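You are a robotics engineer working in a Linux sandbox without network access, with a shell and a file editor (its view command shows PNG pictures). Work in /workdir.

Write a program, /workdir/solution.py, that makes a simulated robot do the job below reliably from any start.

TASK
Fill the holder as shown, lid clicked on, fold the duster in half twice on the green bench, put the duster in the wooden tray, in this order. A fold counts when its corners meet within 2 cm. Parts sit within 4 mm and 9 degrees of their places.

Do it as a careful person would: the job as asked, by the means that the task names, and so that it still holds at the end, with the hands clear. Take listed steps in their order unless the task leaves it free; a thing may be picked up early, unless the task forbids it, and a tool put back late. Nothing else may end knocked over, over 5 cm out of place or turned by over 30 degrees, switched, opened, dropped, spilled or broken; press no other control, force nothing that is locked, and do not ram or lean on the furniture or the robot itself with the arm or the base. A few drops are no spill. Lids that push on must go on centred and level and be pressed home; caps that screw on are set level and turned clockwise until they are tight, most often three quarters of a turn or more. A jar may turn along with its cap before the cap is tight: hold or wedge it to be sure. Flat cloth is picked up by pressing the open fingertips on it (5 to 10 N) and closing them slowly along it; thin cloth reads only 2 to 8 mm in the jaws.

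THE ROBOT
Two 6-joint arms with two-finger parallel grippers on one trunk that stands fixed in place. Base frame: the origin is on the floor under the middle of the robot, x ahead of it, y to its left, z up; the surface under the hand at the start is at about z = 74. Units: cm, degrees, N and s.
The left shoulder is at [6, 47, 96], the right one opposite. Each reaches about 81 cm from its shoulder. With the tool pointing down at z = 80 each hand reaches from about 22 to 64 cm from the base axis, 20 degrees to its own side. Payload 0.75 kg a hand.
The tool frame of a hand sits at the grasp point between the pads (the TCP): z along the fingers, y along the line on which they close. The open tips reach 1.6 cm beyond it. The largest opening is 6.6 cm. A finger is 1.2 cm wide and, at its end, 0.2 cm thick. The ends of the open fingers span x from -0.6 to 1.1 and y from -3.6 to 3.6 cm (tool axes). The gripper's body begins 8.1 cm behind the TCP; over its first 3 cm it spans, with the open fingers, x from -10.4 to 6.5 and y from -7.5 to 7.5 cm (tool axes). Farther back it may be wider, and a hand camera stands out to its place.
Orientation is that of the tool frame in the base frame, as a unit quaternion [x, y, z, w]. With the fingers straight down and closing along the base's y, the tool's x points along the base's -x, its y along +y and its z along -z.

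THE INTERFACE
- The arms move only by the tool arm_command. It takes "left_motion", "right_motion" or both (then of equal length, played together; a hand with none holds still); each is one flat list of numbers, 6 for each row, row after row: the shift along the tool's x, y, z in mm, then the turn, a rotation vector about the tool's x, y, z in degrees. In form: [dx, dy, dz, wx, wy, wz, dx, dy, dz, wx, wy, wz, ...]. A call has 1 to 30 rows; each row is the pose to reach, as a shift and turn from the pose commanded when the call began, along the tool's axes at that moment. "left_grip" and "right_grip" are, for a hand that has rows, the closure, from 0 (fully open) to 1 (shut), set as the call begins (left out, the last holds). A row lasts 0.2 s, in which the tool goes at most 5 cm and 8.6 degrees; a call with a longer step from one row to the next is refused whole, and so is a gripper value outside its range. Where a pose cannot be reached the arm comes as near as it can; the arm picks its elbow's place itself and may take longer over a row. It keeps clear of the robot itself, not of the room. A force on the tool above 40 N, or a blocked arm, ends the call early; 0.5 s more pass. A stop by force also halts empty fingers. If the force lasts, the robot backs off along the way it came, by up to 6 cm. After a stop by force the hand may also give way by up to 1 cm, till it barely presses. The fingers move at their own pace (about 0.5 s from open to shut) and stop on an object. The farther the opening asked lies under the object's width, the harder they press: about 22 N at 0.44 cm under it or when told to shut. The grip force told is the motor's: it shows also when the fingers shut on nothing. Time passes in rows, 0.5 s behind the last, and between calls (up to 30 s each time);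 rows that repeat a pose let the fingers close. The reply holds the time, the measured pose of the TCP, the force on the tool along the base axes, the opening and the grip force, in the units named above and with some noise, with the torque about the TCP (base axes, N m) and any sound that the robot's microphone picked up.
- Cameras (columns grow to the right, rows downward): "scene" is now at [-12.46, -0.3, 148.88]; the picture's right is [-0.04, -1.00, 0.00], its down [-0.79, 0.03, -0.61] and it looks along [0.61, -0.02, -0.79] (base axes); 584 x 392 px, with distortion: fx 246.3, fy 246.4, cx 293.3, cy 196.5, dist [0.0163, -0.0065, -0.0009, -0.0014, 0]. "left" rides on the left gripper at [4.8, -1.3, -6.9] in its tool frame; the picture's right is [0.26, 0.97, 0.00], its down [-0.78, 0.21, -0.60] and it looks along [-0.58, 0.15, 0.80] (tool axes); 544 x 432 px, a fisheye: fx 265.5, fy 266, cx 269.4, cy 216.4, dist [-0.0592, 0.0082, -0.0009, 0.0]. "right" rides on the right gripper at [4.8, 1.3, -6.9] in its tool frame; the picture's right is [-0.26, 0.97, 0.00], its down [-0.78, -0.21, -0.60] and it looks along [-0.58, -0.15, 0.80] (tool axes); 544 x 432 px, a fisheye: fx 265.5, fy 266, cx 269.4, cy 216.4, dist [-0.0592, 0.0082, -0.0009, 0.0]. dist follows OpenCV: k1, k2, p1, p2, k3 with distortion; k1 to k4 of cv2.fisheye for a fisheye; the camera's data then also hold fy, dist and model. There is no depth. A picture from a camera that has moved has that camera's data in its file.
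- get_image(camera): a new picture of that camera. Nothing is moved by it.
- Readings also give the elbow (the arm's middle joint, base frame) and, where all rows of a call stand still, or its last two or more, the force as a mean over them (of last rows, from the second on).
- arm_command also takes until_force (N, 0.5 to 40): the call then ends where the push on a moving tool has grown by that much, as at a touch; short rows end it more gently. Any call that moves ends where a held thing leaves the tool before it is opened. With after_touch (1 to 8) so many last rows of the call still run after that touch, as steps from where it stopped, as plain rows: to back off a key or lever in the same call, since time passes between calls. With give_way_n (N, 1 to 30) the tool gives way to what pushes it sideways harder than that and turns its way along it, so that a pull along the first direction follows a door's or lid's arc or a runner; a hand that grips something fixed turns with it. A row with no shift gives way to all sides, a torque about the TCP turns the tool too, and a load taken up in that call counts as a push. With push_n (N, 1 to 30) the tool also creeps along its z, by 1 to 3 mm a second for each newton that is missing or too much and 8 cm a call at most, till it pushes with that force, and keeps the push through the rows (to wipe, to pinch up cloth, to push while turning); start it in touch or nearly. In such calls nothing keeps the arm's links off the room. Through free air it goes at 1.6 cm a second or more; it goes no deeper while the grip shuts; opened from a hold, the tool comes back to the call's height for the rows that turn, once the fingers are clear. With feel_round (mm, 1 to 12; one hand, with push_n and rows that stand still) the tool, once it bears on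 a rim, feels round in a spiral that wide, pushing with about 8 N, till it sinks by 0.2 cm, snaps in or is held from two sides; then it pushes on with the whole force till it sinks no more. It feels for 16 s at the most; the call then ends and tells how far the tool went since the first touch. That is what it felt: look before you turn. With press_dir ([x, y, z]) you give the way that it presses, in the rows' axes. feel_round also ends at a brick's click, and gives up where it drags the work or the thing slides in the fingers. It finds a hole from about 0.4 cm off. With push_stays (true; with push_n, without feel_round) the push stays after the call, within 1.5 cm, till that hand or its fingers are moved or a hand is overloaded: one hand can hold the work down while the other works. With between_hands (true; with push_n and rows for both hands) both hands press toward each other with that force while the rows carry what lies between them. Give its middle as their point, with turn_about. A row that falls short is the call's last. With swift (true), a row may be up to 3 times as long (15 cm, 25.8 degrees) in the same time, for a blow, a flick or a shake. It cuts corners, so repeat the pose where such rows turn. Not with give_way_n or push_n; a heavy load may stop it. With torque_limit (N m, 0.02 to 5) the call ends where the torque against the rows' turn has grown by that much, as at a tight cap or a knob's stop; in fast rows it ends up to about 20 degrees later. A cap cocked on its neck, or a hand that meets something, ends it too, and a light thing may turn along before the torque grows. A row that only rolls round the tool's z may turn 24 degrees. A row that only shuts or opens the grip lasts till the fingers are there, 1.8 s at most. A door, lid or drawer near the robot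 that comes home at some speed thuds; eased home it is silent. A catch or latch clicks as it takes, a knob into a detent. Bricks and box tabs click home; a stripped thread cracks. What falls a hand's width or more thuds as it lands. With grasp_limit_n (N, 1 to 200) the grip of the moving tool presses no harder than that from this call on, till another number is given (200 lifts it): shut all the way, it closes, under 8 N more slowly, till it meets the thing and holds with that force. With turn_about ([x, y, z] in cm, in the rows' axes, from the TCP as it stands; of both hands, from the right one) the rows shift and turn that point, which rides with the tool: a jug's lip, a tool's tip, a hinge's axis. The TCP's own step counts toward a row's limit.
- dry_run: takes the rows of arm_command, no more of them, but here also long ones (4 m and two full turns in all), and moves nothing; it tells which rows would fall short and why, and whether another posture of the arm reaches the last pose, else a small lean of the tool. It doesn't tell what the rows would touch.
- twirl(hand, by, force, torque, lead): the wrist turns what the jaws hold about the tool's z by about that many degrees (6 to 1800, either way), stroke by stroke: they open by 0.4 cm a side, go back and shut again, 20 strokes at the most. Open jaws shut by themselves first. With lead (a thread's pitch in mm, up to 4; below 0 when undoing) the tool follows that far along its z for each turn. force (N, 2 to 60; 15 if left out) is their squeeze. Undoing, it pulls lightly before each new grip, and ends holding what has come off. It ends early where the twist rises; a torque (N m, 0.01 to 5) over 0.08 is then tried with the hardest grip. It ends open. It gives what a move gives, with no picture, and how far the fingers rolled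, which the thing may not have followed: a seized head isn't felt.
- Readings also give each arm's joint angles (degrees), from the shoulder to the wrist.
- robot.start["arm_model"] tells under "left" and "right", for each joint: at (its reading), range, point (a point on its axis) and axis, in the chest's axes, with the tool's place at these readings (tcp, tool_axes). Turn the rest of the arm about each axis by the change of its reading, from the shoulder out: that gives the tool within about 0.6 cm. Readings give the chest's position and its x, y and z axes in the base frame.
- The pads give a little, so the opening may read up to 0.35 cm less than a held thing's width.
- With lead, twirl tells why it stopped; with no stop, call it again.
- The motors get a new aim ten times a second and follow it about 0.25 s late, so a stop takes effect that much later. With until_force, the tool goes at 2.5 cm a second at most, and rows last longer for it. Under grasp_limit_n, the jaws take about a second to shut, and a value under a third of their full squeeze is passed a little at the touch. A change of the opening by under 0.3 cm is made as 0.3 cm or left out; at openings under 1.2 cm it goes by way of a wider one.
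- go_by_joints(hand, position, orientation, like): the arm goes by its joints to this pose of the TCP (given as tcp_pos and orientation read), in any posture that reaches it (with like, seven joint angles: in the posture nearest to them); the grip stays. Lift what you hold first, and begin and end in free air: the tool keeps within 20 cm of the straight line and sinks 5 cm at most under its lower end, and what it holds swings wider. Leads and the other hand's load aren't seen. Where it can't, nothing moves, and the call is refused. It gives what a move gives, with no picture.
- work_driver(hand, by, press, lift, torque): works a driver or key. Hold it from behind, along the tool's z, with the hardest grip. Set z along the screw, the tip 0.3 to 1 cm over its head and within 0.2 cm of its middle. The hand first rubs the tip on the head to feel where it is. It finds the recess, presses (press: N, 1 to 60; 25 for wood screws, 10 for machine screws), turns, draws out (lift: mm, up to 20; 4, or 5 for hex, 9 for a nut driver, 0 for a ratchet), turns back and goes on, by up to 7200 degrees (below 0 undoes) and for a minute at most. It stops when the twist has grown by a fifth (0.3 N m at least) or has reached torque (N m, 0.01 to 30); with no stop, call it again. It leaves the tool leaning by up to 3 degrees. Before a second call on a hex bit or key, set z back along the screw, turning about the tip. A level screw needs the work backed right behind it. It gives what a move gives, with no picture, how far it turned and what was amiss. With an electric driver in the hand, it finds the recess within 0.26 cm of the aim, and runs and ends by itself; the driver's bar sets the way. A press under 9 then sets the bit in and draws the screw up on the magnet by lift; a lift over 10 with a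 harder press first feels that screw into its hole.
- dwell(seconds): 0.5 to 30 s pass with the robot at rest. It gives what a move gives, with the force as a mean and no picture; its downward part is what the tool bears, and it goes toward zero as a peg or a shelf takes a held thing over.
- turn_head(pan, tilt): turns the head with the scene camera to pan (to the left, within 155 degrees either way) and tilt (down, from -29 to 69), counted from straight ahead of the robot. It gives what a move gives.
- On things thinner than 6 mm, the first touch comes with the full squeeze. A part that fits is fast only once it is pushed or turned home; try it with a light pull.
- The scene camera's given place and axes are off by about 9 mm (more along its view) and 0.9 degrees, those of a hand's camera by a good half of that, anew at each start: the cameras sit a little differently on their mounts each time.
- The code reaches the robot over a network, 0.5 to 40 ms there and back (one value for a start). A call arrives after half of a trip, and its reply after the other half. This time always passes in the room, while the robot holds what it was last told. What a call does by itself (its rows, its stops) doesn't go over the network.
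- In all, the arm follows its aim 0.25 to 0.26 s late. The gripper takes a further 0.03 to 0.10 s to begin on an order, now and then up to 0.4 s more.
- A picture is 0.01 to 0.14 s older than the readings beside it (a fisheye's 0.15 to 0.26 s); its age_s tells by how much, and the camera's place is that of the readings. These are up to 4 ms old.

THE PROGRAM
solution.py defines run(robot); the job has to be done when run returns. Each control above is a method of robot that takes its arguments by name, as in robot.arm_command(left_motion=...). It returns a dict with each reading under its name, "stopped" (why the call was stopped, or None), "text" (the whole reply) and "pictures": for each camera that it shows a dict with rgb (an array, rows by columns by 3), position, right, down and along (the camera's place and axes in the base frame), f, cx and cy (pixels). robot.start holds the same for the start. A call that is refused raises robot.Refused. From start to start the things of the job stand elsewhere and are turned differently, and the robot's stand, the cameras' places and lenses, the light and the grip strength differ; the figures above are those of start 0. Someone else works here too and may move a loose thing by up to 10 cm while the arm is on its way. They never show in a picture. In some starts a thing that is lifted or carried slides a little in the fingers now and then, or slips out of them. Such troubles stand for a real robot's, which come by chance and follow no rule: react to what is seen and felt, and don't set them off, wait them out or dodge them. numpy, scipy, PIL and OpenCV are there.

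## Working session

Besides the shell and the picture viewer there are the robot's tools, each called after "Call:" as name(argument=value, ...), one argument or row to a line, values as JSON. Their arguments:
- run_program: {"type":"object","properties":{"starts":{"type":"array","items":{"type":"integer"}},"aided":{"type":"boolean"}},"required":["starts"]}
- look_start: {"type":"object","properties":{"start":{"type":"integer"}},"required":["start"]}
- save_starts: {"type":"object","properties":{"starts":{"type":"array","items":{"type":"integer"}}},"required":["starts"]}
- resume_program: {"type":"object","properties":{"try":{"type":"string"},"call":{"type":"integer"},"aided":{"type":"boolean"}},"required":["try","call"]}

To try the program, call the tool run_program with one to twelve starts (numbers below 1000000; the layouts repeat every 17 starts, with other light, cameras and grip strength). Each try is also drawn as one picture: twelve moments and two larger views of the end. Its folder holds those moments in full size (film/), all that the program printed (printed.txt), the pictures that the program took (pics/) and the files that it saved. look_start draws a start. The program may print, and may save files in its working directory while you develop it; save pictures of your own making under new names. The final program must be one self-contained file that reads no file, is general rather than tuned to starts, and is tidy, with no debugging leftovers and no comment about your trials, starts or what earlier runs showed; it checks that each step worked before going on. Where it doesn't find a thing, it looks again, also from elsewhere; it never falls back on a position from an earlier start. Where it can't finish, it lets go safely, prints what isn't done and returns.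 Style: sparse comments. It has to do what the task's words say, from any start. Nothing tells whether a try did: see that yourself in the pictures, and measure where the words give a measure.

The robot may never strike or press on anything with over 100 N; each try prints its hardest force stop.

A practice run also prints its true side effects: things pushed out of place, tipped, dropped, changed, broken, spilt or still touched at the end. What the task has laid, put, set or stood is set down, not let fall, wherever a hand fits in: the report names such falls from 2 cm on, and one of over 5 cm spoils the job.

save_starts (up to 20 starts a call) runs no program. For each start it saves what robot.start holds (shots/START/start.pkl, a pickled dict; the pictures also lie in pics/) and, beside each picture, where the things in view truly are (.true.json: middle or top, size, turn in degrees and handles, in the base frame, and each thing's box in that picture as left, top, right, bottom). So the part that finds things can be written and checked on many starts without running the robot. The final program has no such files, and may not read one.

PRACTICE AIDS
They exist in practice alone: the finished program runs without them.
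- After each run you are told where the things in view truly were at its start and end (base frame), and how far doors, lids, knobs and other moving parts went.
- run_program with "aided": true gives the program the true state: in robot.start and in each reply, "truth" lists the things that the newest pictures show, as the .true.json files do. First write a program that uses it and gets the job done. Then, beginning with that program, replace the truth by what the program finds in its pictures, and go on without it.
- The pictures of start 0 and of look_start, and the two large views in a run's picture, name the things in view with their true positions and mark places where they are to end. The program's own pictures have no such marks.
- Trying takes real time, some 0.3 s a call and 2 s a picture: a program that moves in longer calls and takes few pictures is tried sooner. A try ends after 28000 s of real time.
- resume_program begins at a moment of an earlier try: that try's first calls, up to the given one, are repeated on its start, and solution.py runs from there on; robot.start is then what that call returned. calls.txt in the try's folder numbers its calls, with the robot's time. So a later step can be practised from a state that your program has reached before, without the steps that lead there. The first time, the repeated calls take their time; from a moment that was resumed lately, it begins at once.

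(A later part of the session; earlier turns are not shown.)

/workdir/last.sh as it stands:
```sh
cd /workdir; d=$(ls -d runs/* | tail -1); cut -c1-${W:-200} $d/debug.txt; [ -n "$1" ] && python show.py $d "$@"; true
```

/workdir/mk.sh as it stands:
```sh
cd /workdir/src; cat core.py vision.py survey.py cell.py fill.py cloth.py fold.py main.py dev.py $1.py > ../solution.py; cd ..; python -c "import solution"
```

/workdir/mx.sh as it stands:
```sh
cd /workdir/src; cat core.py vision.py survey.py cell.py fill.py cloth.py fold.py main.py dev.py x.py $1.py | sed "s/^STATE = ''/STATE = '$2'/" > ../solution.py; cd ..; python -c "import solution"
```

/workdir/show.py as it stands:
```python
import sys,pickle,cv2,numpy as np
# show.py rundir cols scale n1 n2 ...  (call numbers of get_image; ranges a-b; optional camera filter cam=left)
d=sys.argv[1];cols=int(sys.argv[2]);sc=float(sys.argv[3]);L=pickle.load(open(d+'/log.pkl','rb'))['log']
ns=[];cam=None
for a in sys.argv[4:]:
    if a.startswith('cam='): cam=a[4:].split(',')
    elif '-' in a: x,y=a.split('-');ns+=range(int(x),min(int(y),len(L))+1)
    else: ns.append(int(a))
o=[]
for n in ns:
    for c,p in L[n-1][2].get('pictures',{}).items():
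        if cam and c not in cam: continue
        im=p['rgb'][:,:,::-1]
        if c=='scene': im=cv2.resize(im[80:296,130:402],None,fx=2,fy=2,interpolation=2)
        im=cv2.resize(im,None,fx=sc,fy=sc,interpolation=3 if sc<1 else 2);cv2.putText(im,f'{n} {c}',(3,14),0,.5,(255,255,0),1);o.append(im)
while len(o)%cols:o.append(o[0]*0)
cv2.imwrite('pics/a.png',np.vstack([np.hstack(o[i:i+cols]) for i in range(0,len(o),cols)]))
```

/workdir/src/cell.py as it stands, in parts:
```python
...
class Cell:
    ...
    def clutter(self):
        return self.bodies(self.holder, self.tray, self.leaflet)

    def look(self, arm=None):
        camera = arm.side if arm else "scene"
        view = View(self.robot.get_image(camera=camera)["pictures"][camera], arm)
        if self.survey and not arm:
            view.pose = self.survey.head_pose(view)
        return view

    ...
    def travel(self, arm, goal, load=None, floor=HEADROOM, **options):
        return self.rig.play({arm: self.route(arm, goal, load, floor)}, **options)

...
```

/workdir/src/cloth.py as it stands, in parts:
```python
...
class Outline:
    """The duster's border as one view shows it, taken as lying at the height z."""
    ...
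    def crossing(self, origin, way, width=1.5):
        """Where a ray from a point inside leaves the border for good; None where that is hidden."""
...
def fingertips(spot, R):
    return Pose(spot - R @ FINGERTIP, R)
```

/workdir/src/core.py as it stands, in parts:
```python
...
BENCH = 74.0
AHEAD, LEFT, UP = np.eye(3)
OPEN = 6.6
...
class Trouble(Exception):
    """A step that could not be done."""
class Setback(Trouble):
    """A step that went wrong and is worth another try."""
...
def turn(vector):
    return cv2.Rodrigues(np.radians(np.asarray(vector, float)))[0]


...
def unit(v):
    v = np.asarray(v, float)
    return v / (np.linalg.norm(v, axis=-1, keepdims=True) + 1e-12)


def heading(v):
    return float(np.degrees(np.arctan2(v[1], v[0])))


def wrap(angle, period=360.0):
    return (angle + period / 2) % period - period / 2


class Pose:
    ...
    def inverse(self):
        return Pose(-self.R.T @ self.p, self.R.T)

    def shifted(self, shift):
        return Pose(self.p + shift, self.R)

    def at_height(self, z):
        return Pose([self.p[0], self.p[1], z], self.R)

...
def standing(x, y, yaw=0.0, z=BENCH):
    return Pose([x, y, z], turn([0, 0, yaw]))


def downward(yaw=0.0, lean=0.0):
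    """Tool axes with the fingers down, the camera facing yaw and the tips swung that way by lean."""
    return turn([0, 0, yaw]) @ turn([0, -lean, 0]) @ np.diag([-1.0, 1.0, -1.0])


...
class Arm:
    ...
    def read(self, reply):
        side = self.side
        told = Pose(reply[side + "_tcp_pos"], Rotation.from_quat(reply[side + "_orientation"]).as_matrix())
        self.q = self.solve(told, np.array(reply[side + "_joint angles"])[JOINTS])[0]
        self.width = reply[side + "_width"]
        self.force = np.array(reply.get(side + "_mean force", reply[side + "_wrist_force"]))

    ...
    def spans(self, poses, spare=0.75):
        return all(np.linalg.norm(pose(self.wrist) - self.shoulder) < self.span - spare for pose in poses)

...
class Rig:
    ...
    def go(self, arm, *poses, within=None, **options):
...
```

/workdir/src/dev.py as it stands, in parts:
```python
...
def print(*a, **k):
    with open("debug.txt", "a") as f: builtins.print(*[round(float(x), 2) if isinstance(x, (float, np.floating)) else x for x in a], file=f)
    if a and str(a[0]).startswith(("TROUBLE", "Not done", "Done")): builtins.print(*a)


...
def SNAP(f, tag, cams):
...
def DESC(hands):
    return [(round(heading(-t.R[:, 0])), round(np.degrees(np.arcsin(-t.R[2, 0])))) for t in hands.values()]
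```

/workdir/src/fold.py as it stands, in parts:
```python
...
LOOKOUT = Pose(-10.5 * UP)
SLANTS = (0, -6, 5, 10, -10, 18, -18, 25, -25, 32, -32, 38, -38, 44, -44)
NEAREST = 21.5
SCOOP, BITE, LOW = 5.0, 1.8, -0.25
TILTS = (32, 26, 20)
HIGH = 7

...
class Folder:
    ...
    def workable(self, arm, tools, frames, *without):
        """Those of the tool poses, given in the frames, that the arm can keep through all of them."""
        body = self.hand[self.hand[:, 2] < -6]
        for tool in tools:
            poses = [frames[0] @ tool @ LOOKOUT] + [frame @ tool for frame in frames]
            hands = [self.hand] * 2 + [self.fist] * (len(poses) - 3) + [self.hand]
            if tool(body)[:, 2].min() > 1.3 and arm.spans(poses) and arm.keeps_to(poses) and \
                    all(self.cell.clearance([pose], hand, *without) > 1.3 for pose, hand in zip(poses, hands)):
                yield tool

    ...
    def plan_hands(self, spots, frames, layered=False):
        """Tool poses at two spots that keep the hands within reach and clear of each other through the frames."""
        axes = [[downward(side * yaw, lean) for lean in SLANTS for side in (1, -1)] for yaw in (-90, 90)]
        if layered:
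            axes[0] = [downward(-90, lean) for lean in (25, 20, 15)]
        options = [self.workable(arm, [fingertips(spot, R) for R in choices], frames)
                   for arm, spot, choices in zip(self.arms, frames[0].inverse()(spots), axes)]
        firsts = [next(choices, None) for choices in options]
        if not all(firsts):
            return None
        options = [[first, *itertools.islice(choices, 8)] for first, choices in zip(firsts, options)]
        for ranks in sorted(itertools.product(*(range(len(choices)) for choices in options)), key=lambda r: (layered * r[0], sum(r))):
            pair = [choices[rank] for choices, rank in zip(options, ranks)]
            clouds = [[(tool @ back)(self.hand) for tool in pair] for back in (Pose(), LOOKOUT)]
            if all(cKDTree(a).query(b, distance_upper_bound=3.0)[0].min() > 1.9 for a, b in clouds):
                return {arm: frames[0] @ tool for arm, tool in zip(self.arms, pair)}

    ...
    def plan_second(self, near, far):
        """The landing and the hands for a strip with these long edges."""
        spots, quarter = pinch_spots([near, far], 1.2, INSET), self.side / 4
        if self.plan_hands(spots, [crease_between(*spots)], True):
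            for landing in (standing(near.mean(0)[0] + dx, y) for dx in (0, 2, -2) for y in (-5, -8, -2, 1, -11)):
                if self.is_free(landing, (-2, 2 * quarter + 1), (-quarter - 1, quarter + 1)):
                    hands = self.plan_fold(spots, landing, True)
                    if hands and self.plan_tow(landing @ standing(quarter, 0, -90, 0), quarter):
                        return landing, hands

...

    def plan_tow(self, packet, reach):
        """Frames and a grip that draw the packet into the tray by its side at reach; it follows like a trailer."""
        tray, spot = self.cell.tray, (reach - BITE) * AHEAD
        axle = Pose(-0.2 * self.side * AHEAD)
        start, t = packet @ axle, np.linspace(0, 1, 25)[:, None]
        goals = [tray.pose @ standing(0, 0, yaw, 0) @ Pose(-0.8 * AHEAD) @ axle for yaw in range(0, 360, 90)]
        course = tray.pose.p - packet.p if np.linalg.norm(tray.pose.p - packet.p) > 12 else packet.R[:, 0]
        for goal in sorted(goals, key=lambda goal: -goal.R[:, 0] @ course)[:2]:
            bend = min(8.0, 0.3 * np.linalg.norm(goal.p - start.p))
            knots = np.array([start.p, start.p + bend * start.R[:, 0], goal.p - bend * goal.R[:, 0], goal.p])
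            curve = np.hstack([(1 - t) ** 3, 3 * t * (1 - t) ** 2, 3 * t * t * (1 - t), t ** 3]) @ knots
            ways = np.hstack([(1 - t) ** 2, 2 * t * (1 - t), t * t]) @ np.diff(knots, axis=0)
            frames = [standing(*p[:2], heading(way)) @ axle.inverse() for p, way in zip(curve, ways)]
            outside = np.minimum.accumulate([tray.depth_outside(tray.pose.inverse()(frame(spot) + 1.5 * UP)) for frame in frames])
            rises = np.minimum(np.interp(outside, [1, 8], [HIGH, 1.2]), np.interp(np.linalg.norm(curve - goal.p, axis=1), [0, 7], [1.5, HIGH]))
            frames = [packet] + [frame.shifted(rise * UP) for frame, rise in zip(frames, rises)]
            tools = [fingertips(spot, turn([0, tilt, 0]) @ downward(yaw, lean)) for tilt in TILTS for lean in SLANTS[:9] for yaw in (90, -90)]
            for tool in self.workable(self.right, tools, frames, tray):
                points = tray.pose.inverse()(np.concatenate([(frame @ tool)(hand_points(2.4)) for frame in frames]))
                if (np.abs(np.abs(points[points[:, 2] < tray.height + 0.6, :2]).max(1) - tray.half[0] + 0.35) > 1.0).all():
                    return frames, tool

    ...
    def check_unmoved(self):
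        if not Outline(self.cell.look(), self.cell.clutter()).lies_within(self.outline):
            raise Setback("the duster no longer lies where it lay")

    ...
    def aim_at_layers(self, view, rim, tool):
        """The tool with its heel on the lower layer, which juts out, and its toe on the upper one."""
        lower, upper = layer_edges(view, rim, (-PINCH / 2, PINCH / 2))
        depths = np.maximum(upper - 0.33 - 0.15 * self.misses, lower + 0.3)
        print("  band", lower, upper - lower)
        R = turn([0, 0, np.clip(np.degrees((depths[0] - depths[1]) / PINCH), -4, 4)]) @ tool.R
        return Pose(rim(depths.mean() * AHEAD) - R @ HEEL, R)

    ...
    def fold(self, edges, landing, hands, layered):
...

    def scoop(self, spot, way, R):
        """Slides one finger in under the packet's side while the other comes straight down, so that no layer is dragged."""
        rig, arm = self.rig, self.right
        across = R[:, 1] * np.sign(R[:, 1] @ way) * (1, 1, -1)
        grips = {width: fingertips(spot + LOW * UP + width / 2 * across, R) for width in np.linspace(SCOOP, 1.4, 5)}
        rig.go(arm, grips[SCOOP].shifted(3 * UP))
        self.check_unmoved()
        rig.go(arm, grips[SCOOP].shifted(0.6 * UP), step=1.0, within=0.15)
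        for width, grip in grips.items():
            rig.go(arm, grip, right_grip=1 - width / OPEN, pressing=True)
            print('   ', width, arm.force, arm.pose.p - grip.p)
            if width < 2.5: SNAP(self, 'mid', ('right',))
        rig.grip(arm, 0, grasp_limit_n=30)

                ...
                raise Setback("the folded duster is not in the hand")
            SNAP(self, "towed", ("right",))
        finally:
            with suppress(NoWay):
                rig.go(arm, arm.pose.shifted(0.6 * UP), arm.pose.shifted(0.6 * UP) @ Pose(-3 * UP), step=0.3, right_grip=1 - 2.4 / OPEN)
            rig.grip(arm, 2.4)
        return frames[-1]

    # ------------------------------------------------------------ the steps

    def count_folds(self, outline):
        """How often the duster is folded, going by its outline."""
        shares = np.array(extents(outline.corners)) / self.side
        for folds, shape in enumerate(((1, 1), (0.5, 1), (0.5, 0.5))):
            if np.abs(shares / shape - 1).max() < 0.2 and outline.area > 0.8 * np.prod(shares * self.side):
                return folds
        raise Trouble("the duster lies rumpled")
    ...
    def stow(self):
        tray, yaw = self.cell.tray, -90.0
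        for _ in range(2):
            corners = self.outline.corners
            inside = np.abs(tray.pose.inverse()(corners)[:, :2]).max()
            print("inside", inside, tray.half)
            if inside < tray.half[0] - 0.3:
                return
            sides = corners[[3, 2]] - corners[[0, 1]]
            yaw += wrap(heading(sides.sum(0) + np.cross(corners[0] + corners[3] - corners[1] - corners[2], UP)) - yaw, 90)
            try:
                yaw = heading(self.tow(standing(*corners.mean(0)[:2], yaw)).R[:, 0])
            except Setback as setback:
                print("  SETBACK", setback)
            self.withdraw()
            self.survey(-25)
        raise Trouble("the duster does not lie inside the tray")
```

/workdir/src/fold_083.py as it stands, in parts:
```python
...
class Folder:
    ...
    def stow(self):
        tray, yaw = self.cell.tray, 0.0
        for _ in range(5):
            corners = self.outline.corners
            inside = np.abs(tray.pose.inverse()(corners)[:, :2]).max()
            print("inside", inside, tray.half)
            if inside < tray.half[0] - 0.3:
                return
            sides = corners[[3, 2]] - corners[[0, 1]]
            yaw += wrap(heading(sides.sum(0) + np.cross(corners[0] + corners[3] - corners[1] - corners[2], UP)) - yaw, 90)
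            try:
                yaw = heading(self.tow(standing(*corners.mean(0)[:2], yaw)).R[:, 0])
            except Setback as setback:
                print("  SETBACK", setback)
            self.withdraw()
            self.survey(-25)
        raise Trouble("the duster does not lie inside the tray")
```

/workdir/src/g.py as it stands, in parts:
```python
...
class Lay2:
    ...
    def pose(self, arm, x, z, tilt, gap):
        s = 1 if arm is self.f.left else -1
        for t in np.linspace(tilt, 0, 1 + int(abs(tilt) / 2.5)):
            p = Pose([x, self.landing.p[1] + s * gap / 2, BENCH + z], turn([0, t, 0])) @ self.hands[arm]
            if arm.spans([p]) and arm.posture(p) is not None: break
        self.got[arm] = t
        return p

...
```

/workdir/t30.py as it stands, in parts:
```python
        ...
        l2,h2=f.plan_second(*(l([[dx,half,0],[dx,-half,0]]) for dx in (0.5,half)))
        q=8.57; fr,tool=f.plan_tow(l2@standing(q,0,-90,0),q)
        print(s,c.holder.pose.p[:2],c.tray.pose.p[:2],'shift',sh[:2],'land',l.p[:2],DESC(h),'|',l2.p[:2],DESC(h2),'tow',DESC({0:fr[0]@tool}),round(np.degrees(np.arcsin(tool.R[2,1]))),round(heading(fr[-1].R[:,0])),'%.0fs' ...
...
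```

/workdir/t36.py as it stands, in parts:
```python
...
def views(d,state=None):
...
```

```bash
cd /workdir; python - <<'EOF'
s = open('src/fold.py').read()
s = s.replace("SCOOP, BITE, LOW = 5.0, 1.8, -0.25\nTILTS = (32, 26, 20)\nHIGH = 7", "SCOOP, BITE, ASIDE, LOW = 4.5, 1.5, 2.6, 0.05\nTILT = 28\nHIGH = 7")
s = s.replace("self.plan_tow(landing @ standing(quarter, 0, -90, 0), quarter)", "self.plan_tow(landing @ Pose(quarter * AHEAD), (quarter, -quarter, 0))")
s = s.replace('''            if tool(body)[:, 2].min() > 1.3 and arm.spans(poses)''', '''            if min(pose(body)[:, 2].min() for pose in poses) > BENCH + 1.3 and arm.spans(poses)''')
a = s.index("    def plan_tow(self"); b = s.index("            bend = min")
s = s[:a] + '''    def plan_tow(self, packet, corner):
        """Frames and a grip that draw the packet into the tray by its closed corner; it follows like a trailer."""
        tray, spot = self.cell.tray, np.add(corner, (-BITE, ASIDE, 0))
        axle = standing(*(-0.16 * (self.side / 2) ** 2 * spot / (spot @ spot))[:2], heading(spot), 0)
        start, t = packet @ axle, np.linspace(0, 1, 25)[:, None]
        tipped = packet @ Pose(spot, turn([0, TILT, 0])) @ Pose(-spot)
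        goals = [tray.pose @ standing(0, 0, yaw, 0) @ Pose(-0.6 * unit(spot)) @ axle for yaw in range(0, 360, 90)]
        course = tray.pose.p - packet.p if np.linalg.norm(tray.pose.p - packet.p) > 12 else start.R[:, 0]
        for goal in sorted(goals, key=lambda goal: -goal.R[:, 0] @ course)[:2]:
''' + s[b:]
a = s.index("            frames = [packet] + [frame.shifted"); b = s.index("                points = tray.pose.inverse()")
s = s[:a] + '''            frames = [packet, tipped] + [frame.shifted(rise * UP) for frame, rise in zip(frames, rises)]
            tools = [fingertips(spot, downward(yaw, lean)) for lean in SLANTS[:11] for yaw in (-90, 90)]
            for tool in self.workable(self.right, tools, frames, tray):
''' + s[b:]
a = s.index("    def scoop(self"); b = s.index("    # ------------------------------------------------------------ the steps")
s = s[:a] + '''    def scoop(self, tool, way):
        """Slides one finger in under the fold while the other comes straight down, so that no layer is dragged."""
        rig, arm = self.rig, self.right
        across = turn(-TILT * np.cross(UP, way)) @ way
        grips = {width: tool.shifted(LOW * UP + width / 2 * across) for width in np.linspace(SCOOP, 1.4, 5)}
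        rig.go(arm, grips[SCOOP].shifted(3 * UP))
        self.check_unmoved()
        rig.go(arm, grips.pop(SCOOP), step=1.0, within=0.15)
        for width, grip in grips.items():
            rig.go(arm, grip, right_grip=1 - width / OPEN)
        SNAP(self, 'mid %s' % arm.force, ('right',))
        rig.grip(arm, 0, grasp_limit_n=30)

    def tow(self, packet):
        """Grips the packet by its last fold line, which is ahead in its frame, and draws it into the tray."""
        cell, rig, arm, quarter = self.cell, self.rig, self.right, self.side / 4
        plan = self.plan_tow(packet, (quarter, -quarter, 0))
        if not plan:
            raise Trouble("the folded duster lies where the hand can't draw it into the tray")
        rig.grip(arm, SCOOP)
        cell.travel(arm, packet @ plan[1] @ LOOKOUT, floor=82)
        outline, flat = Outline(cell.look(arm), cell.clutter(), packet.p[2] + 1.0), packet.at_height(BENCH)
        rims = [outline.crossing(flat((4.5, -4.5, 0)), way) for way in (flat.R[:, 0], -flat.R[:, 1])]
        if any(rim is None for rim in rims):
            raise Setback("the duster's corner is not to be seen")
        frames, tool = self.plan_tow(packet, (*flat.inverse()(rims).diagonal(), 0)) or plan
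        print("tow", packet.p, flat.inverse()(rims).diagonal(), DESC({arm: packet @ tool}), heading(frames[-1].R[:, 0]))
        self.scoop(frames[1] @ tool, packet.R[:, 0])
        SNAP(self, "gripped", ("right",))
        try:
            if arm.width < 0.08 or rig.go(arm, *[frame @ tool for frame in frames[2:]], step=2.0)["stopped"]:
                raise Setback("the folded duster is not in the hand")
            SNAP(self, "towed", ("right",))
        finally:
            rig.grip(arm, 2.4)
        return frames[-1]

''' + s[b:]
s = s.replace("tray, yaw = self.cell.tray, -90.0", "tray, yaw = self.cell.tray, 0.0")
s = s.replace('print("inside", inside, tray.half)', 'print("inside", inside, tray.pose.inverse()(corners.mean(0))[:2], wrap(heading(corners[3] + corners[2] - corners[0] - corners[1]) - heading(tray.pose.R[:, 0]), 90))')
open('src/fold.py', 'w').write(s)
EOF
sed -i 's/f.plan_tow(l2@standing(q,0,-90,0),q)/f.plan_tow(l2@Pose(q*AHEAD),(q,-q,0))/' t30.py
sh mk.sh t_fold;  (timeout 560 python t30.py 0 1 2 3 4 5 6 7 > /tmp/a.txt &  timeout 560 python t30.py 8 9 10 11 12 13 14 15 16 > /tmp/b.txt; wait); cat /tmp/a.txt /tmp/b.txt | cut -c1-150; sh mx.sh x5 ""
```

```text
0 [55. 31.] [ 45.5 -36.4] shift [0. 0.] land [29.5 -2.5] [(-90, 0), (90, 0)] | [30. -5.] [(0, 25), (0, 0)] tow [(90, 18)] 0 -15 3s
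1 [60. 26.] [ 57.9 -45.8] shift [0. 0.] land [32.5 -5.5] [(91, -10), (91, 0)] | [33. -5.] [(0, 25), (0, 0)] tow [(-90, -25)] 0 -88 3s
2 [60. 26.] [ 47.2 -46.2] shift [-3.  0.] land [32.5 -5.5] [(-89, 18), (91, 0)] | [33. -5.] [(0, 25), (0, 0)] tow [(-90, -25)] 0 -80 3s
3 [50. 36.] [ 47.4 -35.8] shift [0. 0.] land [29.5 -4. ] [(-84, 0), (96, 0)] | [30. -5.] [(0, 25), (0, 0)] tow [(90, 18)] 0 -75 2s
4 [55. 31.] [ 55.1 -39.1] shift [0. 0.] land [29.5 -5.5] [(-92, 0), (88, 0)] | [30. -5.] [(0, 25), (0, 0)] tow [(90, 18)] 0 -4 2s
5 [60. 16.] [ 45.8 -51.6] shift [0. 0.] land [32.5 -5.5] [(-91, 38), (89, 0)] | [33. -5.] [(0, 25), (0, 0)] tow [(90, 32)] 0 -7 3s
6 [55. 31.] [ 52.8 -41.4] shift [0. 0.] land [29.5 -5.5] [(-93, 0), (87, 0)] | [30. -5.] [(0, 25), (0, 0)] tow [(90, 18)] 0 -63 2s
7 [55. 21.] [ 41.  -50.3] shift [0. 0.] land [29.5 -5.5] [(84, -6), (84, 0)] | [30. -5.] [(0, 25), (0, 0)] tow [(90, 18)] 0 -83 2s
8 [55. 31.] [ 55.9 -43.3] shift [0. 0.] land [29.5 -5.5] [(-91, 0), (89, 0)] | [30. -5.] [(0, 25), (0, 0)] tow [(90, 18)] 0 -63 2s
9 [55. 31.] [ 55.9 -44.2] shift [0. 0.] land [29.5 -5.5] [(-86, 0), (94, 0)] | [30. -5.] [(0, 25), (0, 0)] tow [(90, 18)] 0 -75 3s
10 [55. 21.] [ 47.5 -51.8] shift [0. 0.] land [29.5 -5.5] [(86, -6), (86, 0)] | [30. -5.] [(0, 25), (0, 0)] tow [(90, 18)] 0 1 3s
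11 [55. 36.] [ 51.3 -38. ] shift [0. 0.] land [29.5 -5.5] [(-91, 0), (89, 0)] | [30. -5.] [(0, 25), (0, 0)] tow [(90, 18)] 0 -67 2s
12 [50. 31.] [ 51.3 -44.4] shift [0. 0.] land [29.5 -5.5] [(-92, 0), (88, 0)] | [30. -5.] [(0, 25), (0, 0)] tow [(90, 18)] 0 -6 2s
13 [55. 41.] [ 48.6 -33.5] shift [0. 0.] land [28.  -2.5] [(-93, 0), (87, 0)] | [28.5 -5. ] [(0, 25), (0, 0)] tow [(-90, -6)] 0 12 2s
14 [55. 31.] [ 44.2 -36.3] shift [0. 0.] land [29.5 -4. ] [(-91, 0), (89, 0)] | [30. -5.] [(0, 25), (0, 0)] tow [(90, 18)] 0 -78 3s
15 [60. 26.] [ 56.8 -42.1] shift [0. 0.] land [32.5 -5.5] [(88, -6), (88, 0)] | [33. -5.] [(0, 25), (0, 0)] tow [(-90, -25)] 0 -72 2s
16 [55. 26.] [ 50.7 -43.2] shift [0. 0.] land [29.5 -5.5] [(-90, 0), (90, 0)] | [30. -5.] [(0, 25), (0, 0)] tow [(90, 18)] 0 -9 2s
```

Call:
resume_program(
  try="068_start14",
  call=102,
  aided=true,
)

```text
start 14: the program ran to its end; ended at 267 s after 24 calls; force stops 0; side effects: none; picture: runs/086_start14/film.png
truly, at the start (base frame, cm): polish tin middle [42.9, 17.9, 76.1], turned -173.0 degrees; lemon oil bottle middle [39.8, 43.7, 78.7], turned 147.0 degrees; round wax brush middle [44.9, 34.7, 79.6], turned -68.0 degrees; pale filler stick middle [45.1, 24.0, 77.1], turned -115.0 degrees; dark filler stick middle [28.2, 32.2, 77.1], turned -125.0 degrees; red lid middle [37.4, 34.0, 74.6], turned -174.0 degrees; duster middle [47.0, -3.1, 74.0], its own corners [[29.7, 14.9, 74.1], [29.4, -19.5, 74.1], [63.5, -20.3, 74.1], [63.8, 14.0, 74.1]], 100% lying open; green bench top [65.0, -3.0, 74.0], turned -90.0 degrees; wooden tray top [44.2, -36.3, 74.5], turned -78.0 degrees
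truly, at the end (base frame, cm): polish tin middle [42.9, 17.9, 76.1], turned -173.0 degrees; lemon oil bottle middle [39.8, 43.7, 78.7], turned 147.0 degrees; round wax brush middle [44.9, 34.7, 79.6], turned -68.0 degrees; pale filler stick middle [45.1, 24.0, 77.1], turned -115.0 degrees; dark filler stick middle [28.2, 32.2, 77.1], turned -125.0 degrees; red lid middle [37.4, 34.0, 74.6], turned -174.0 degrees; duster middle [36.6, -4.7, 74.6], its own corners [[28.8, 3.8, 74.1], [28.5, 2.8, 74.4], [28.2, 2.8, 74.3], [28.5, 2.7, 74.2]], 27% lying open; green bench top [65.0, -3.0, 74.0], turned -90.0 degrees; wooden tray top [44.2, -36.3, 74.5], turned -78.0 degrees; wooden tray middle [44.2, -36.3, 75.5], turned -78.0 degrees
TROUBLE the duster does not lie inside the tray
```

```bash
cd /workdir; sh last.sh
```

```text
2 outline area 321 ext 17.5 16.7 c3 28.5 2.7 x 0.3 0 -0.3 y 1.1 0.1 0.1 ALL 1.2
inside 42.25 [-1.   31.93] -13.8
tow [36.88 -5.94 74.  ] [ 8.43 -7.99] [(86, 5)] -79.06
  SETBACK the right hand can't reach [ 46.2 -11.8  76.6]
13 outline area 319 ext 17.9 16.4 c3 28.5 2.7 x 0.3 0 -0.3 y 1.1 0.1 0.1 ALL 1.2
inside 42.3 [-0.96 32.44] -11.34
tow [36.81 -5.44 74.  ] [ 8.3 -8.7] [(88, 5)] -79.06
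  SETBACK the right hand can't reach [ 46.5 -11.7  79.1]
24 outline area 319 ext 17.5 16.7 c3 28.5 2.7 x 0.3 0 -0.3 y 1.1 0.1 0.1 ALL 1.2
TROUBLE the duster does not lie inside the tray
```

```bash
cd /workdir; python - <<'EOF'
s = open('src/fold.py').read()
s = s.replace("frames = [packet, tipped] + [frame", "frames = [packet, tipped.shifted(packet.R @ (2.5, 0, 3)), tipped] + [frame")
s = s.replace("self.scoop(frames[1] @ tool", "self.scoop(frames[2] @ tool").replace("for frame in frames[2:]], step=2.0)", "for frame in frames[3:]], step=2.0)")
s = s.replace("SLANTS[:11]", "SLANTS")
open('src/fold.py', 'w').write(s)
EOF
sh mk.sh t_fold;  (timeout 560 python t30.py 0 1 2 3 4 5 6 7 > /tmp/a.txt &  timeout 560 python t30.py 8 9 10 11 12 13 14 15 16 > /tmp/b.txt; wait); cat /tmp/a.txt /tmp/b.txt | sed 's/shift.*land//' | cut -c1-150; sh mx.sh x5 ""
```

```text
0 [55. 31.] [ 45.5 -36.4]  [29.5 -2.5] [(-90, 0), (90, 0)] | [30. -5.] [(0, 25), (0, 0)] tow [(-90, -18)] 0 -15 3s
1 [60. 26.] [ 57.9 -45.8]  [32.5 -5.5] [(91, -10), (91, 0)] | [33. -8.] [(0, 25), (0, 0)] tow [(-90, -25)] 0 -88 6s
2 [60. 26.] [ 47.2 -46.2]  [32.5 -5.5] [(-89, 18), (91, 0)] | [33. -8.] [(0, 25), (0, 0)] tow [(-90, -25)] 0 -80 4s
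3 [50. 36.] [ 47.4 -35.8]  [29.5 -4. ] [(-84, 0), (96, 0)] | [30. -5.] [(0, 25), (0, 0)] tow [(-90, -18)] 0 -75 2s
4 [55. 31.] [ 55.1 -39.1]  [29.5 -5.5] [(-92, 0), (88, 0)] | [30. -5.] [(0, 25), (0, 0)] tow [(-90, -18)] 0 -4 2s
5 [60. 16.] [ 45.8 -51.6]  [32.5 -5.5] [(-91, 38), (89, 0)] | [33. -8.] [(0, 25), (0, 0)] tow [(-90, -25)] 0 -7 3s
6 [55. 31.] [ 52.8 -41.4]  [29.5 -5.5] [(-93, 0), (87, 0)] | [30. -5.] [(0, 25), (0, 0)] tow [(-90, -18)] 0 -63 2s
7 [55. 21.] [ 41.  -50.3]  [29.5 -5.5] [(84, -6), (84, 0)] | [30. -5.] [(0, 25), (0, 0)] tow [(-90, -18)] 0 -83 2s
8 [55. 31.] [ 55.9 -43.3]  [29.5 -5.5] [(-91, 0), (89, 0)] | [30. -5.] [(0, 25), (0, 0)] tow [(-90, -18)] 0 -63 3s
9 [55. 31.] [ 55.9 -44.2]  [29.5 -5.5] [(-86, 0), (94, 0)] | [30. -5.] [(0, 25), (0, 0)] tow [(-90, -18)] 0 -75 2s
10 [55. 21.] [ 47.5 -51.8]  [29.5 -5.5] [(86, -6), (86, 0)] | [30. -5.] [(0, 25), (0, 0)] tow [(-90, -18)] 0 1 2s
11 [55. 36.] [ 51.3 -38. ]  [29.5 -5.5] [(-91, 0), (89, 0)] | [30. -5.] [(0, 25), (0, 0)] tow [(-90, -18)] 0 -67 2s
12 [50. 31.] [ 51.3 -44.4]  [29.5 -5.5] [(-92, 0), (88, 0)] | [30. -5.] [(0, 25), (0, 0)] tow [(-90, -18)] 0 -6 2s
13 [55. 41.] [ 48.6 -33.5]  [28.  -2.5] [(-93, 0), (87, 0)] | [28.5 -5. ] [(0, 25), (0, 0)] tow [(90, 18)] 0 12 2s
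14 [55. 31.] [ 44.2 -36.3]  [29.5 -4. ] [(-91, 0), (89, 0)] | [30. -5.] [(0, 25), (0, 0)] tow [(-90, -18)] 0 -78 3s
15 [60. 26.] [ 56.8 -42.1]  [32.5 -5.5] [(88, -6), (88, 0)] | [33. -8.] [(0, 25), (0, 0)] tow [(-90, -25)] 0 -72 3s
16 [55. 26.] [ 50.7 -43.2]  [29.5 -5.5] [(-90, 0), (90, 0)] | [30. -5.] [(0, 25), (0, 0)] tow [(-90, -18)] 0 -9 2s
```

Call:
resume_program(
  try="068_start14",
  call=102,
  aided=true,
)

```text
start 14: the program ran to its end; ended at 294 s after 48 calls; force stops 0; side effects: none; picture: runs/087_start14/film.png
truly, at the start (base frame, cm): polish tin middle [42.9, 17.9, 76.1], turned -173.0 degrees; lemon oil bottle middle [39.8, 43.7, 78.7], turned 147.0 degrees; round wax brush middle [44.9, 34.7, 79.6], turned -68.0 degrees; pale filler stick middle [45.1, 24.0, 77.1], turned -115.0 degrees; dark filler stick middle [28.2, 32.2, 77.1], turned -125.0 degrees; red lid middle [37.4, 34.0, 74.6], turned -174.0 degrees; duster middle [47.0, -3.1, 74.0], its own corners [[29.7, 14.9, 74.1], [29.4, -19.5, 74.1], [63.5, -20.3, 74.1], [63.8, 14.0, 74.1]], 100% lying open; green bench top [65.0, -3.0, 74.0], turned -90.0 degrees; wooden tray top [44.2, -36.3, 74.5], turned -78.0 degrees
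truly, at the end (base frame, cm): polish tin middle [42.9, 17.9, 76.1], turned -173.0 degrees; lemon oil bottle middle [39.8, 43.7, 78.7], turned 147.0 degrees; round wax brush middle [44.9, 34.7, 79.6], turned -68.0 degrees; pale filler stick middle [45.1, 24.0, 77.1], turned -115.0 degrees; dark filler stick middle [28.2, 32.2, 77.1], turned -125.0 degrees; red lid middle [37.4, 34.0, 74.6], turned -174.0 degrees; duster middle [36.6, -4.7, 74.5], its own corners [[28.8, 3.9, 74.1], [28.5, 2.7, 74.4], [28.2, 2.7, 74.3], [28.4, 2.7, 74.2]], 27% lying open; green bench top [65.0, -3.0, 74.0], turned -90.0 degrees; wooden tray top [44.2, -36.3, 74.5], turned -78.0 degrees; wooden tray middle [44.2, -36.3, 75.5], turned -78.0 degrees
TROUBLE the duster does not lie inside the tray
```

```bash
cd /workdir; sh last.sh
```

```text
2 outline area 321 ext 17.5 16.7 c3 28.5 2.7 x 0.3 0 -0.3 y 1.1 0.1 0.1 ALL 1.2
inside 42.25 [-1.   31.93] -13.8
tow [36.88 -5.94 74.  ] [ 8.43 -7.98] [(86, 10)] -79.06
16 mid [ 3.6 -0.6  5.9] c3 28.5 2.7 x 0.3 0 -0.3 y 1.1 0.1 0.1 ALL 1.2
18 gripped c3 28.5 2.7 x 0.3 0 -0.3 y 1.1 0.1 0.1 ALL 1.2 w 3.33 0.0
  SETBACK the folded duster is not in the hand
26 outline area 305 ext 16.3 16.9 c3 28.4 2.8 x 0.4 0.1 -0.2 y 1.1 0.1 0.1 ALL 1.2
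inside 42.5 [-1.71 32.2 ] -14.9
tow [36.12 -5.81 74.  ] [ 8.61 -7.84] [(83, 5)] -79.06
38 mid [3.9 0.9 4.4] c3 28.4 2.8 x 0.4 0.1 -0.2 y 1.1 0.1 0.1 ALL 1.2
40 gripped c3 28.4 2.8 x 0.4 0.1 -0.2 y 1.1 0.1 0.1 ALL 1.2 w 3.33 0.0
  SETBACK the folded duster is not in the hand
48 outline area 305 ext 16.4 16.9 c3 28.4 2.7 x 0.4 0.1 -0.2 y 1.2 0 0 ALL 1.4
TROUBLE the duster does not lie inside the tray
```

```bash
cd /workdir; cat > pk.py <<'EOF'
import cv2, numpy as np, glob, sys
fs=sorted(glob.glob('runs/%s*/pics/*%s.png'%(sys.argv[1], sys.argv[2])))
a,b=map(int,sys.argv[3].split('-')); n=int(sys.argv[4]) if len(sys.argv)>4 else 3
ims=[cv2.imread(n_) for n_ in fs[a:b+1]]
t=[cv2.resize(i[10:290,110:450],None,fx=1.3,fy=1.3) for i in ims]
t+=[t[0]*0]*(-len(t)%n)
cv2.imwrite('pics/a.png', np.vstack([np.hstack(t[i:i+n]) for i in range(0,len(t),n)]))
EOF
ls runs/087*/pics | grep right.png; python pk.py 087 right 0-5
```

```text
135_right.png
146_right.png
148_right.png
161_right.png
170_right.png
172_right.png
```

View /workdir/pics/a.png

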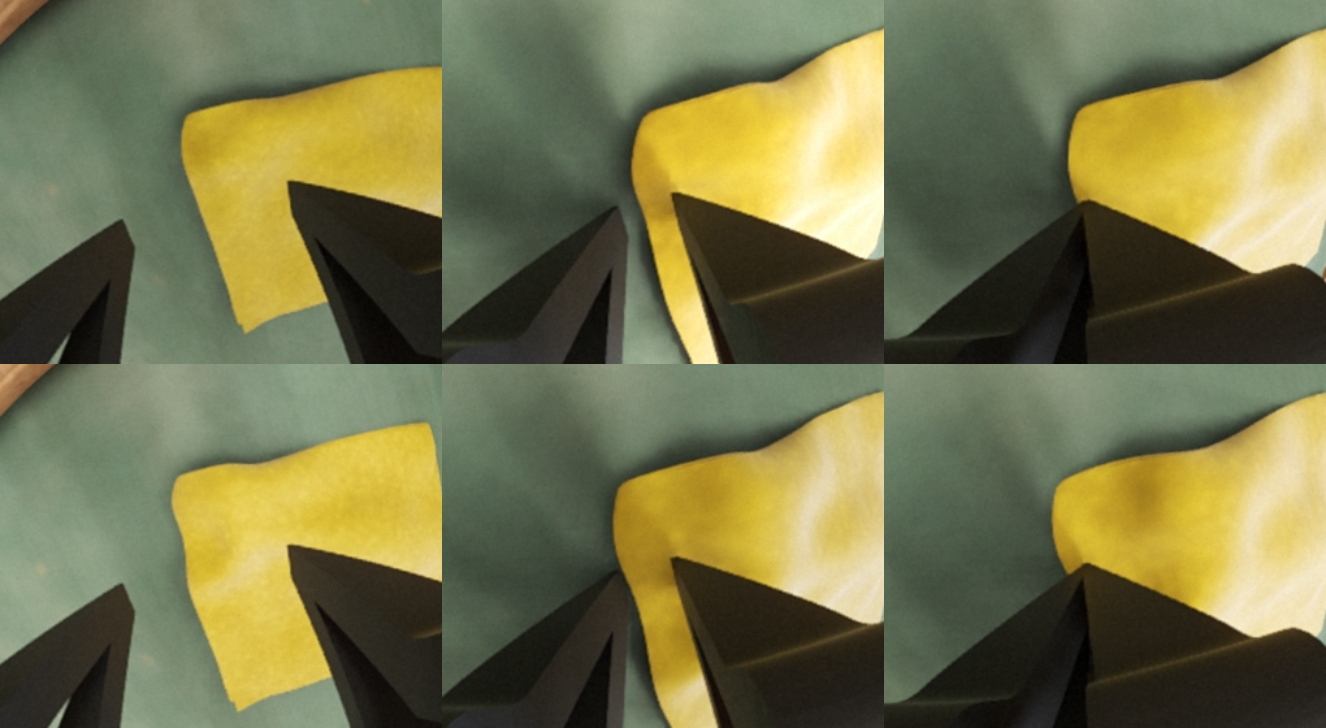

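```bash
cd /workdir; sed -i 's/SCOOP, BITE, ASIDE, LOW = .*/SCOOP, BITE, ASIDE, LOW = 4.5, 2.2, 2.6, 0.15/' src/fold.py; sh mx.sh x5 ""; cat > lg.sh <<'EOF'
for d in $(ls -d /workdir/runs/* | tail -$1); do echo "== ${d##*/}"; grep -vE "${X:-bear|rim|^inside [2-9][0-9]|^  *$}" $d/debug.txt | sed 's/ c3 [^xc]*x/ x/; s/area [0-9]* ext//; s/ w [0-9.]* / w /' | cut -c1-${W:-120}; done
EOF
```

```text
(no output)
```

Call:
resume_program(
  try="068_start14",
  call=102,
  aided=true,
)

```text
start 14: the program ran to its end; ended at 264 s after 25 calls; force stops 0; side effects: none; picture: runs/088_start14/film.png
truly, at the start (base frame, cm): polish tin middle [42.9, 17.9, 76.1], turned -173.0 degrees; lemon oil bottle middle [39.8, 43.7, 78.7], turned 147.0 degrees; round wax brush middle [44.9, 34.7, 79.6], turned -68.0 degrees; pale filler stick middle [45.1, 24.0, 77.1], turned -115.0 degrees; dark filler stick middle [28.2, 32.2, 77.1], turned -125.0 degrees; red lid middle [37.4, 34.0, 74.6], turned -174.0 degrees; duster middle [47.0, -3.1, 74.0], its own corners [[29.7, 14.9, 74.1], [29.4, -19.5, 74.1], [63.5, -20.3, 74.1], [63.8, 14.0, 74.1]], 100% lying open; green bench top [65.0, -3.0, 74.0], turned -90.0 degrees; wooden tray top [44.2, -36.3, 74.5], turned -78.0 degrees
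truly, at the end (base frame, cm): polish tin middle [42.9, 17.9, 76.1], turned -173.0 degrees; lemon oil bottle middle [39.8, 43.7, 78.7], turned 147.0 degrees; round wax brush middle [44.9, 34.7, 79.6], turned -68.0 degrees; pale filler stick middle [45.1, 24.0, 77.1], turned -115.0 degrees; dark filler stick middle [28.2, 32.2, 77.1], turned -125.0 degrees; red lid middle [37.4, 34.0, 74.6], turned -174.0 degrees; duster middle [45.0, -34.7, 75.3], its own corners [[51.2, -24.9, 74.6], [49.9, -25.0, 74.9], [49.7, -24.8, 74.7], [49.9, -24.9, 74.7]], 27% lying open; green bench top [65.0, -3.0, 74.0], turned -90.0 degrees; wooden tray top [44.2, -36.3, 74.5], turned -78.0 degrees; wooden tray middle [44.2, -36.3, 75.5], turned -78.0 degrees
```

Call:
resume_program(
  try="068_start8",
  call=102,
  aided=true,
)

```text
start 8: the program ran to its end; ended at 280 s after 30 calls; force stops 0; side effects: none; picture: runs/089_start8/film.png
truly, at the start (base frame, cm): polish tin middle [40.7, 20.7, 76.1], turned -104.0 degrees; lemon oil bottle middle [41.3, 39.5, 78.7], turned -97.0 degrees; round wax brush middle [49.6, 29.5, 79.6], turned 103.0 degrees; pale filler stick middle [37.8, 32.3, 77.1], turned 117.0 degrees; dark filler stick middle [56.9, 46.0, 77.1], turned -82.0 degrees; red lid middle [29.5, 40.2, 74.6], turned 76.0 degrees; duster middle [47.6, -4.9, 74.0], its own corners [[30.5, 13.4, 74.1], [29.7, -20.9, 74.1], [63.8, -22.4, 74.1], [64.6, 11.8, 74.1]], 100% lying open; green bench top [65.0, -3.0, 74.0], turned -90.0 degrees; wooden tray top [55.9, -43.3, 74.5], turned -63.0 degrees
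truly, at the end (base frame, cm): polish tin middle [40.7, 20.7, 76.1], turned -104.0 degrees; lemon oil bottle middle [41.3, 39.5, 78.7], turned -97.0 degrees; round wax brush middle [49.6, 29.5, 79.6], turned 103.0 degrees; pale filler stick middle [37.8, 32.3, 77.1], turned 117.0 degrees; dark filler stick middle [56.9, 46.0, 77.1], turned -82.0 degrees; red lid middle [29.5, 40.2, 74.6], turned 76.0 degrees; duster middle [55.8, -41.7, 75.0], its own corners [[61.2, -31.2, 74.6], [60.2, -31.5, 74.9], [59.6, -30.8, 74.8], [59.4, -31.3, 74.7]], 27% lying open; green bench top [65.0, -3.0, 74.0], turned -90.0 degrees; wooden tray top [55.9, -43.3, 74.5], turned -63.0 degrees; wooden tray middle [55.9, -43.3, 75.5], turned -63.0 degrees
```

```bash
cd /workdir; sh lg.sh 2
```

```text
== 088_start14
2 outline  17.5 16.7 x 0.3 0 -0.3 y 1.1 0.1 0.1 ALL 1.2
tow [36.88 -5.94 74.  ] [ 8.43 -7.92] [(86, 5)] -79.06
13 mid [-1.6 -1.1  0.5] x 0.3 0 -0.3 y 1.1 0.1 0.1 ALL 1.2
15 gripped x 0.3 0 -0.3 y 1.1 0 0 ALL 1.3 w 0.23
18 towed x 0.4 0.1 -0.2 y 1.2 0 -0.2 ALL 1.5
25 outline  16.7 16.4 x 0.4 0.1 -0.2 y 1.2 0 -0.2 ALL 1.5
inside 9.61 [0.85 1.34] -1.48
== 089_start8
2 outline  17.7 16.3 x 0.7 0.6 -0.5 y 0.9 0.6 0.5 ALL 1.3
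tow [37.19 -5.   74.  ] [ 7.46 -8.17] [(95, 18)] -62.46
18 mid [1.7 0.6 2.9] x 0.6 0.7 -0.5 y 1.0 0.6 0.5 ALL 1.2
20 gripped x 0.7 0.7 -0.4 y 1.0 0.4 0.3 ALL 1.3 w 0.17
23 towed x 0.5 0.4 -0.5 y 1.7 0.6 0.3 ALL 1.8
30 outline  15.9 16.4 x 0.6 0.5 -0.4 y 1.7 0.7 0.4 ALL 1.8
inside 9.87 [0.81 0.9 ] -8.25
```

```bash
cd /workdir; python - <<'EOF'
s = open('src/fold.py').read()
s = s.replace("depths = np.maximum(upper - 0.33 - 0.15 * self.misses, lower + 0.3)", "depths = np.maximum(upper - 0.21 * abs(tool.R[2, 2] / tool.R[2, 0]) - 0.15 * self.misses, lower + 0.3)")
s = s.replace('''        if layered:
            tools[self.left] = self.aim_at_layers(views[0], rims[0], hands[self.left])
''', '''        if layered:
            tools[self.left] = self.aim_at_layers(views[0], rims[0], hands[self.left])
        else:
            tools = {arm: tool.shifted(-0.2 * np.cross(UP, inward)) for arm, tool in tools.items()}
''')
s = s.replace("        SNAP(self, 'mid %s' % arm.force, ('right',))\n", "")
open('src/fold.py', 'w').write(s)
EOF
sh mk.sh t_fold; python -c "
import numpy as np; print(np.cross([0,0,1],[0,-1,0]))"
```

```text
[1 0 0]
```

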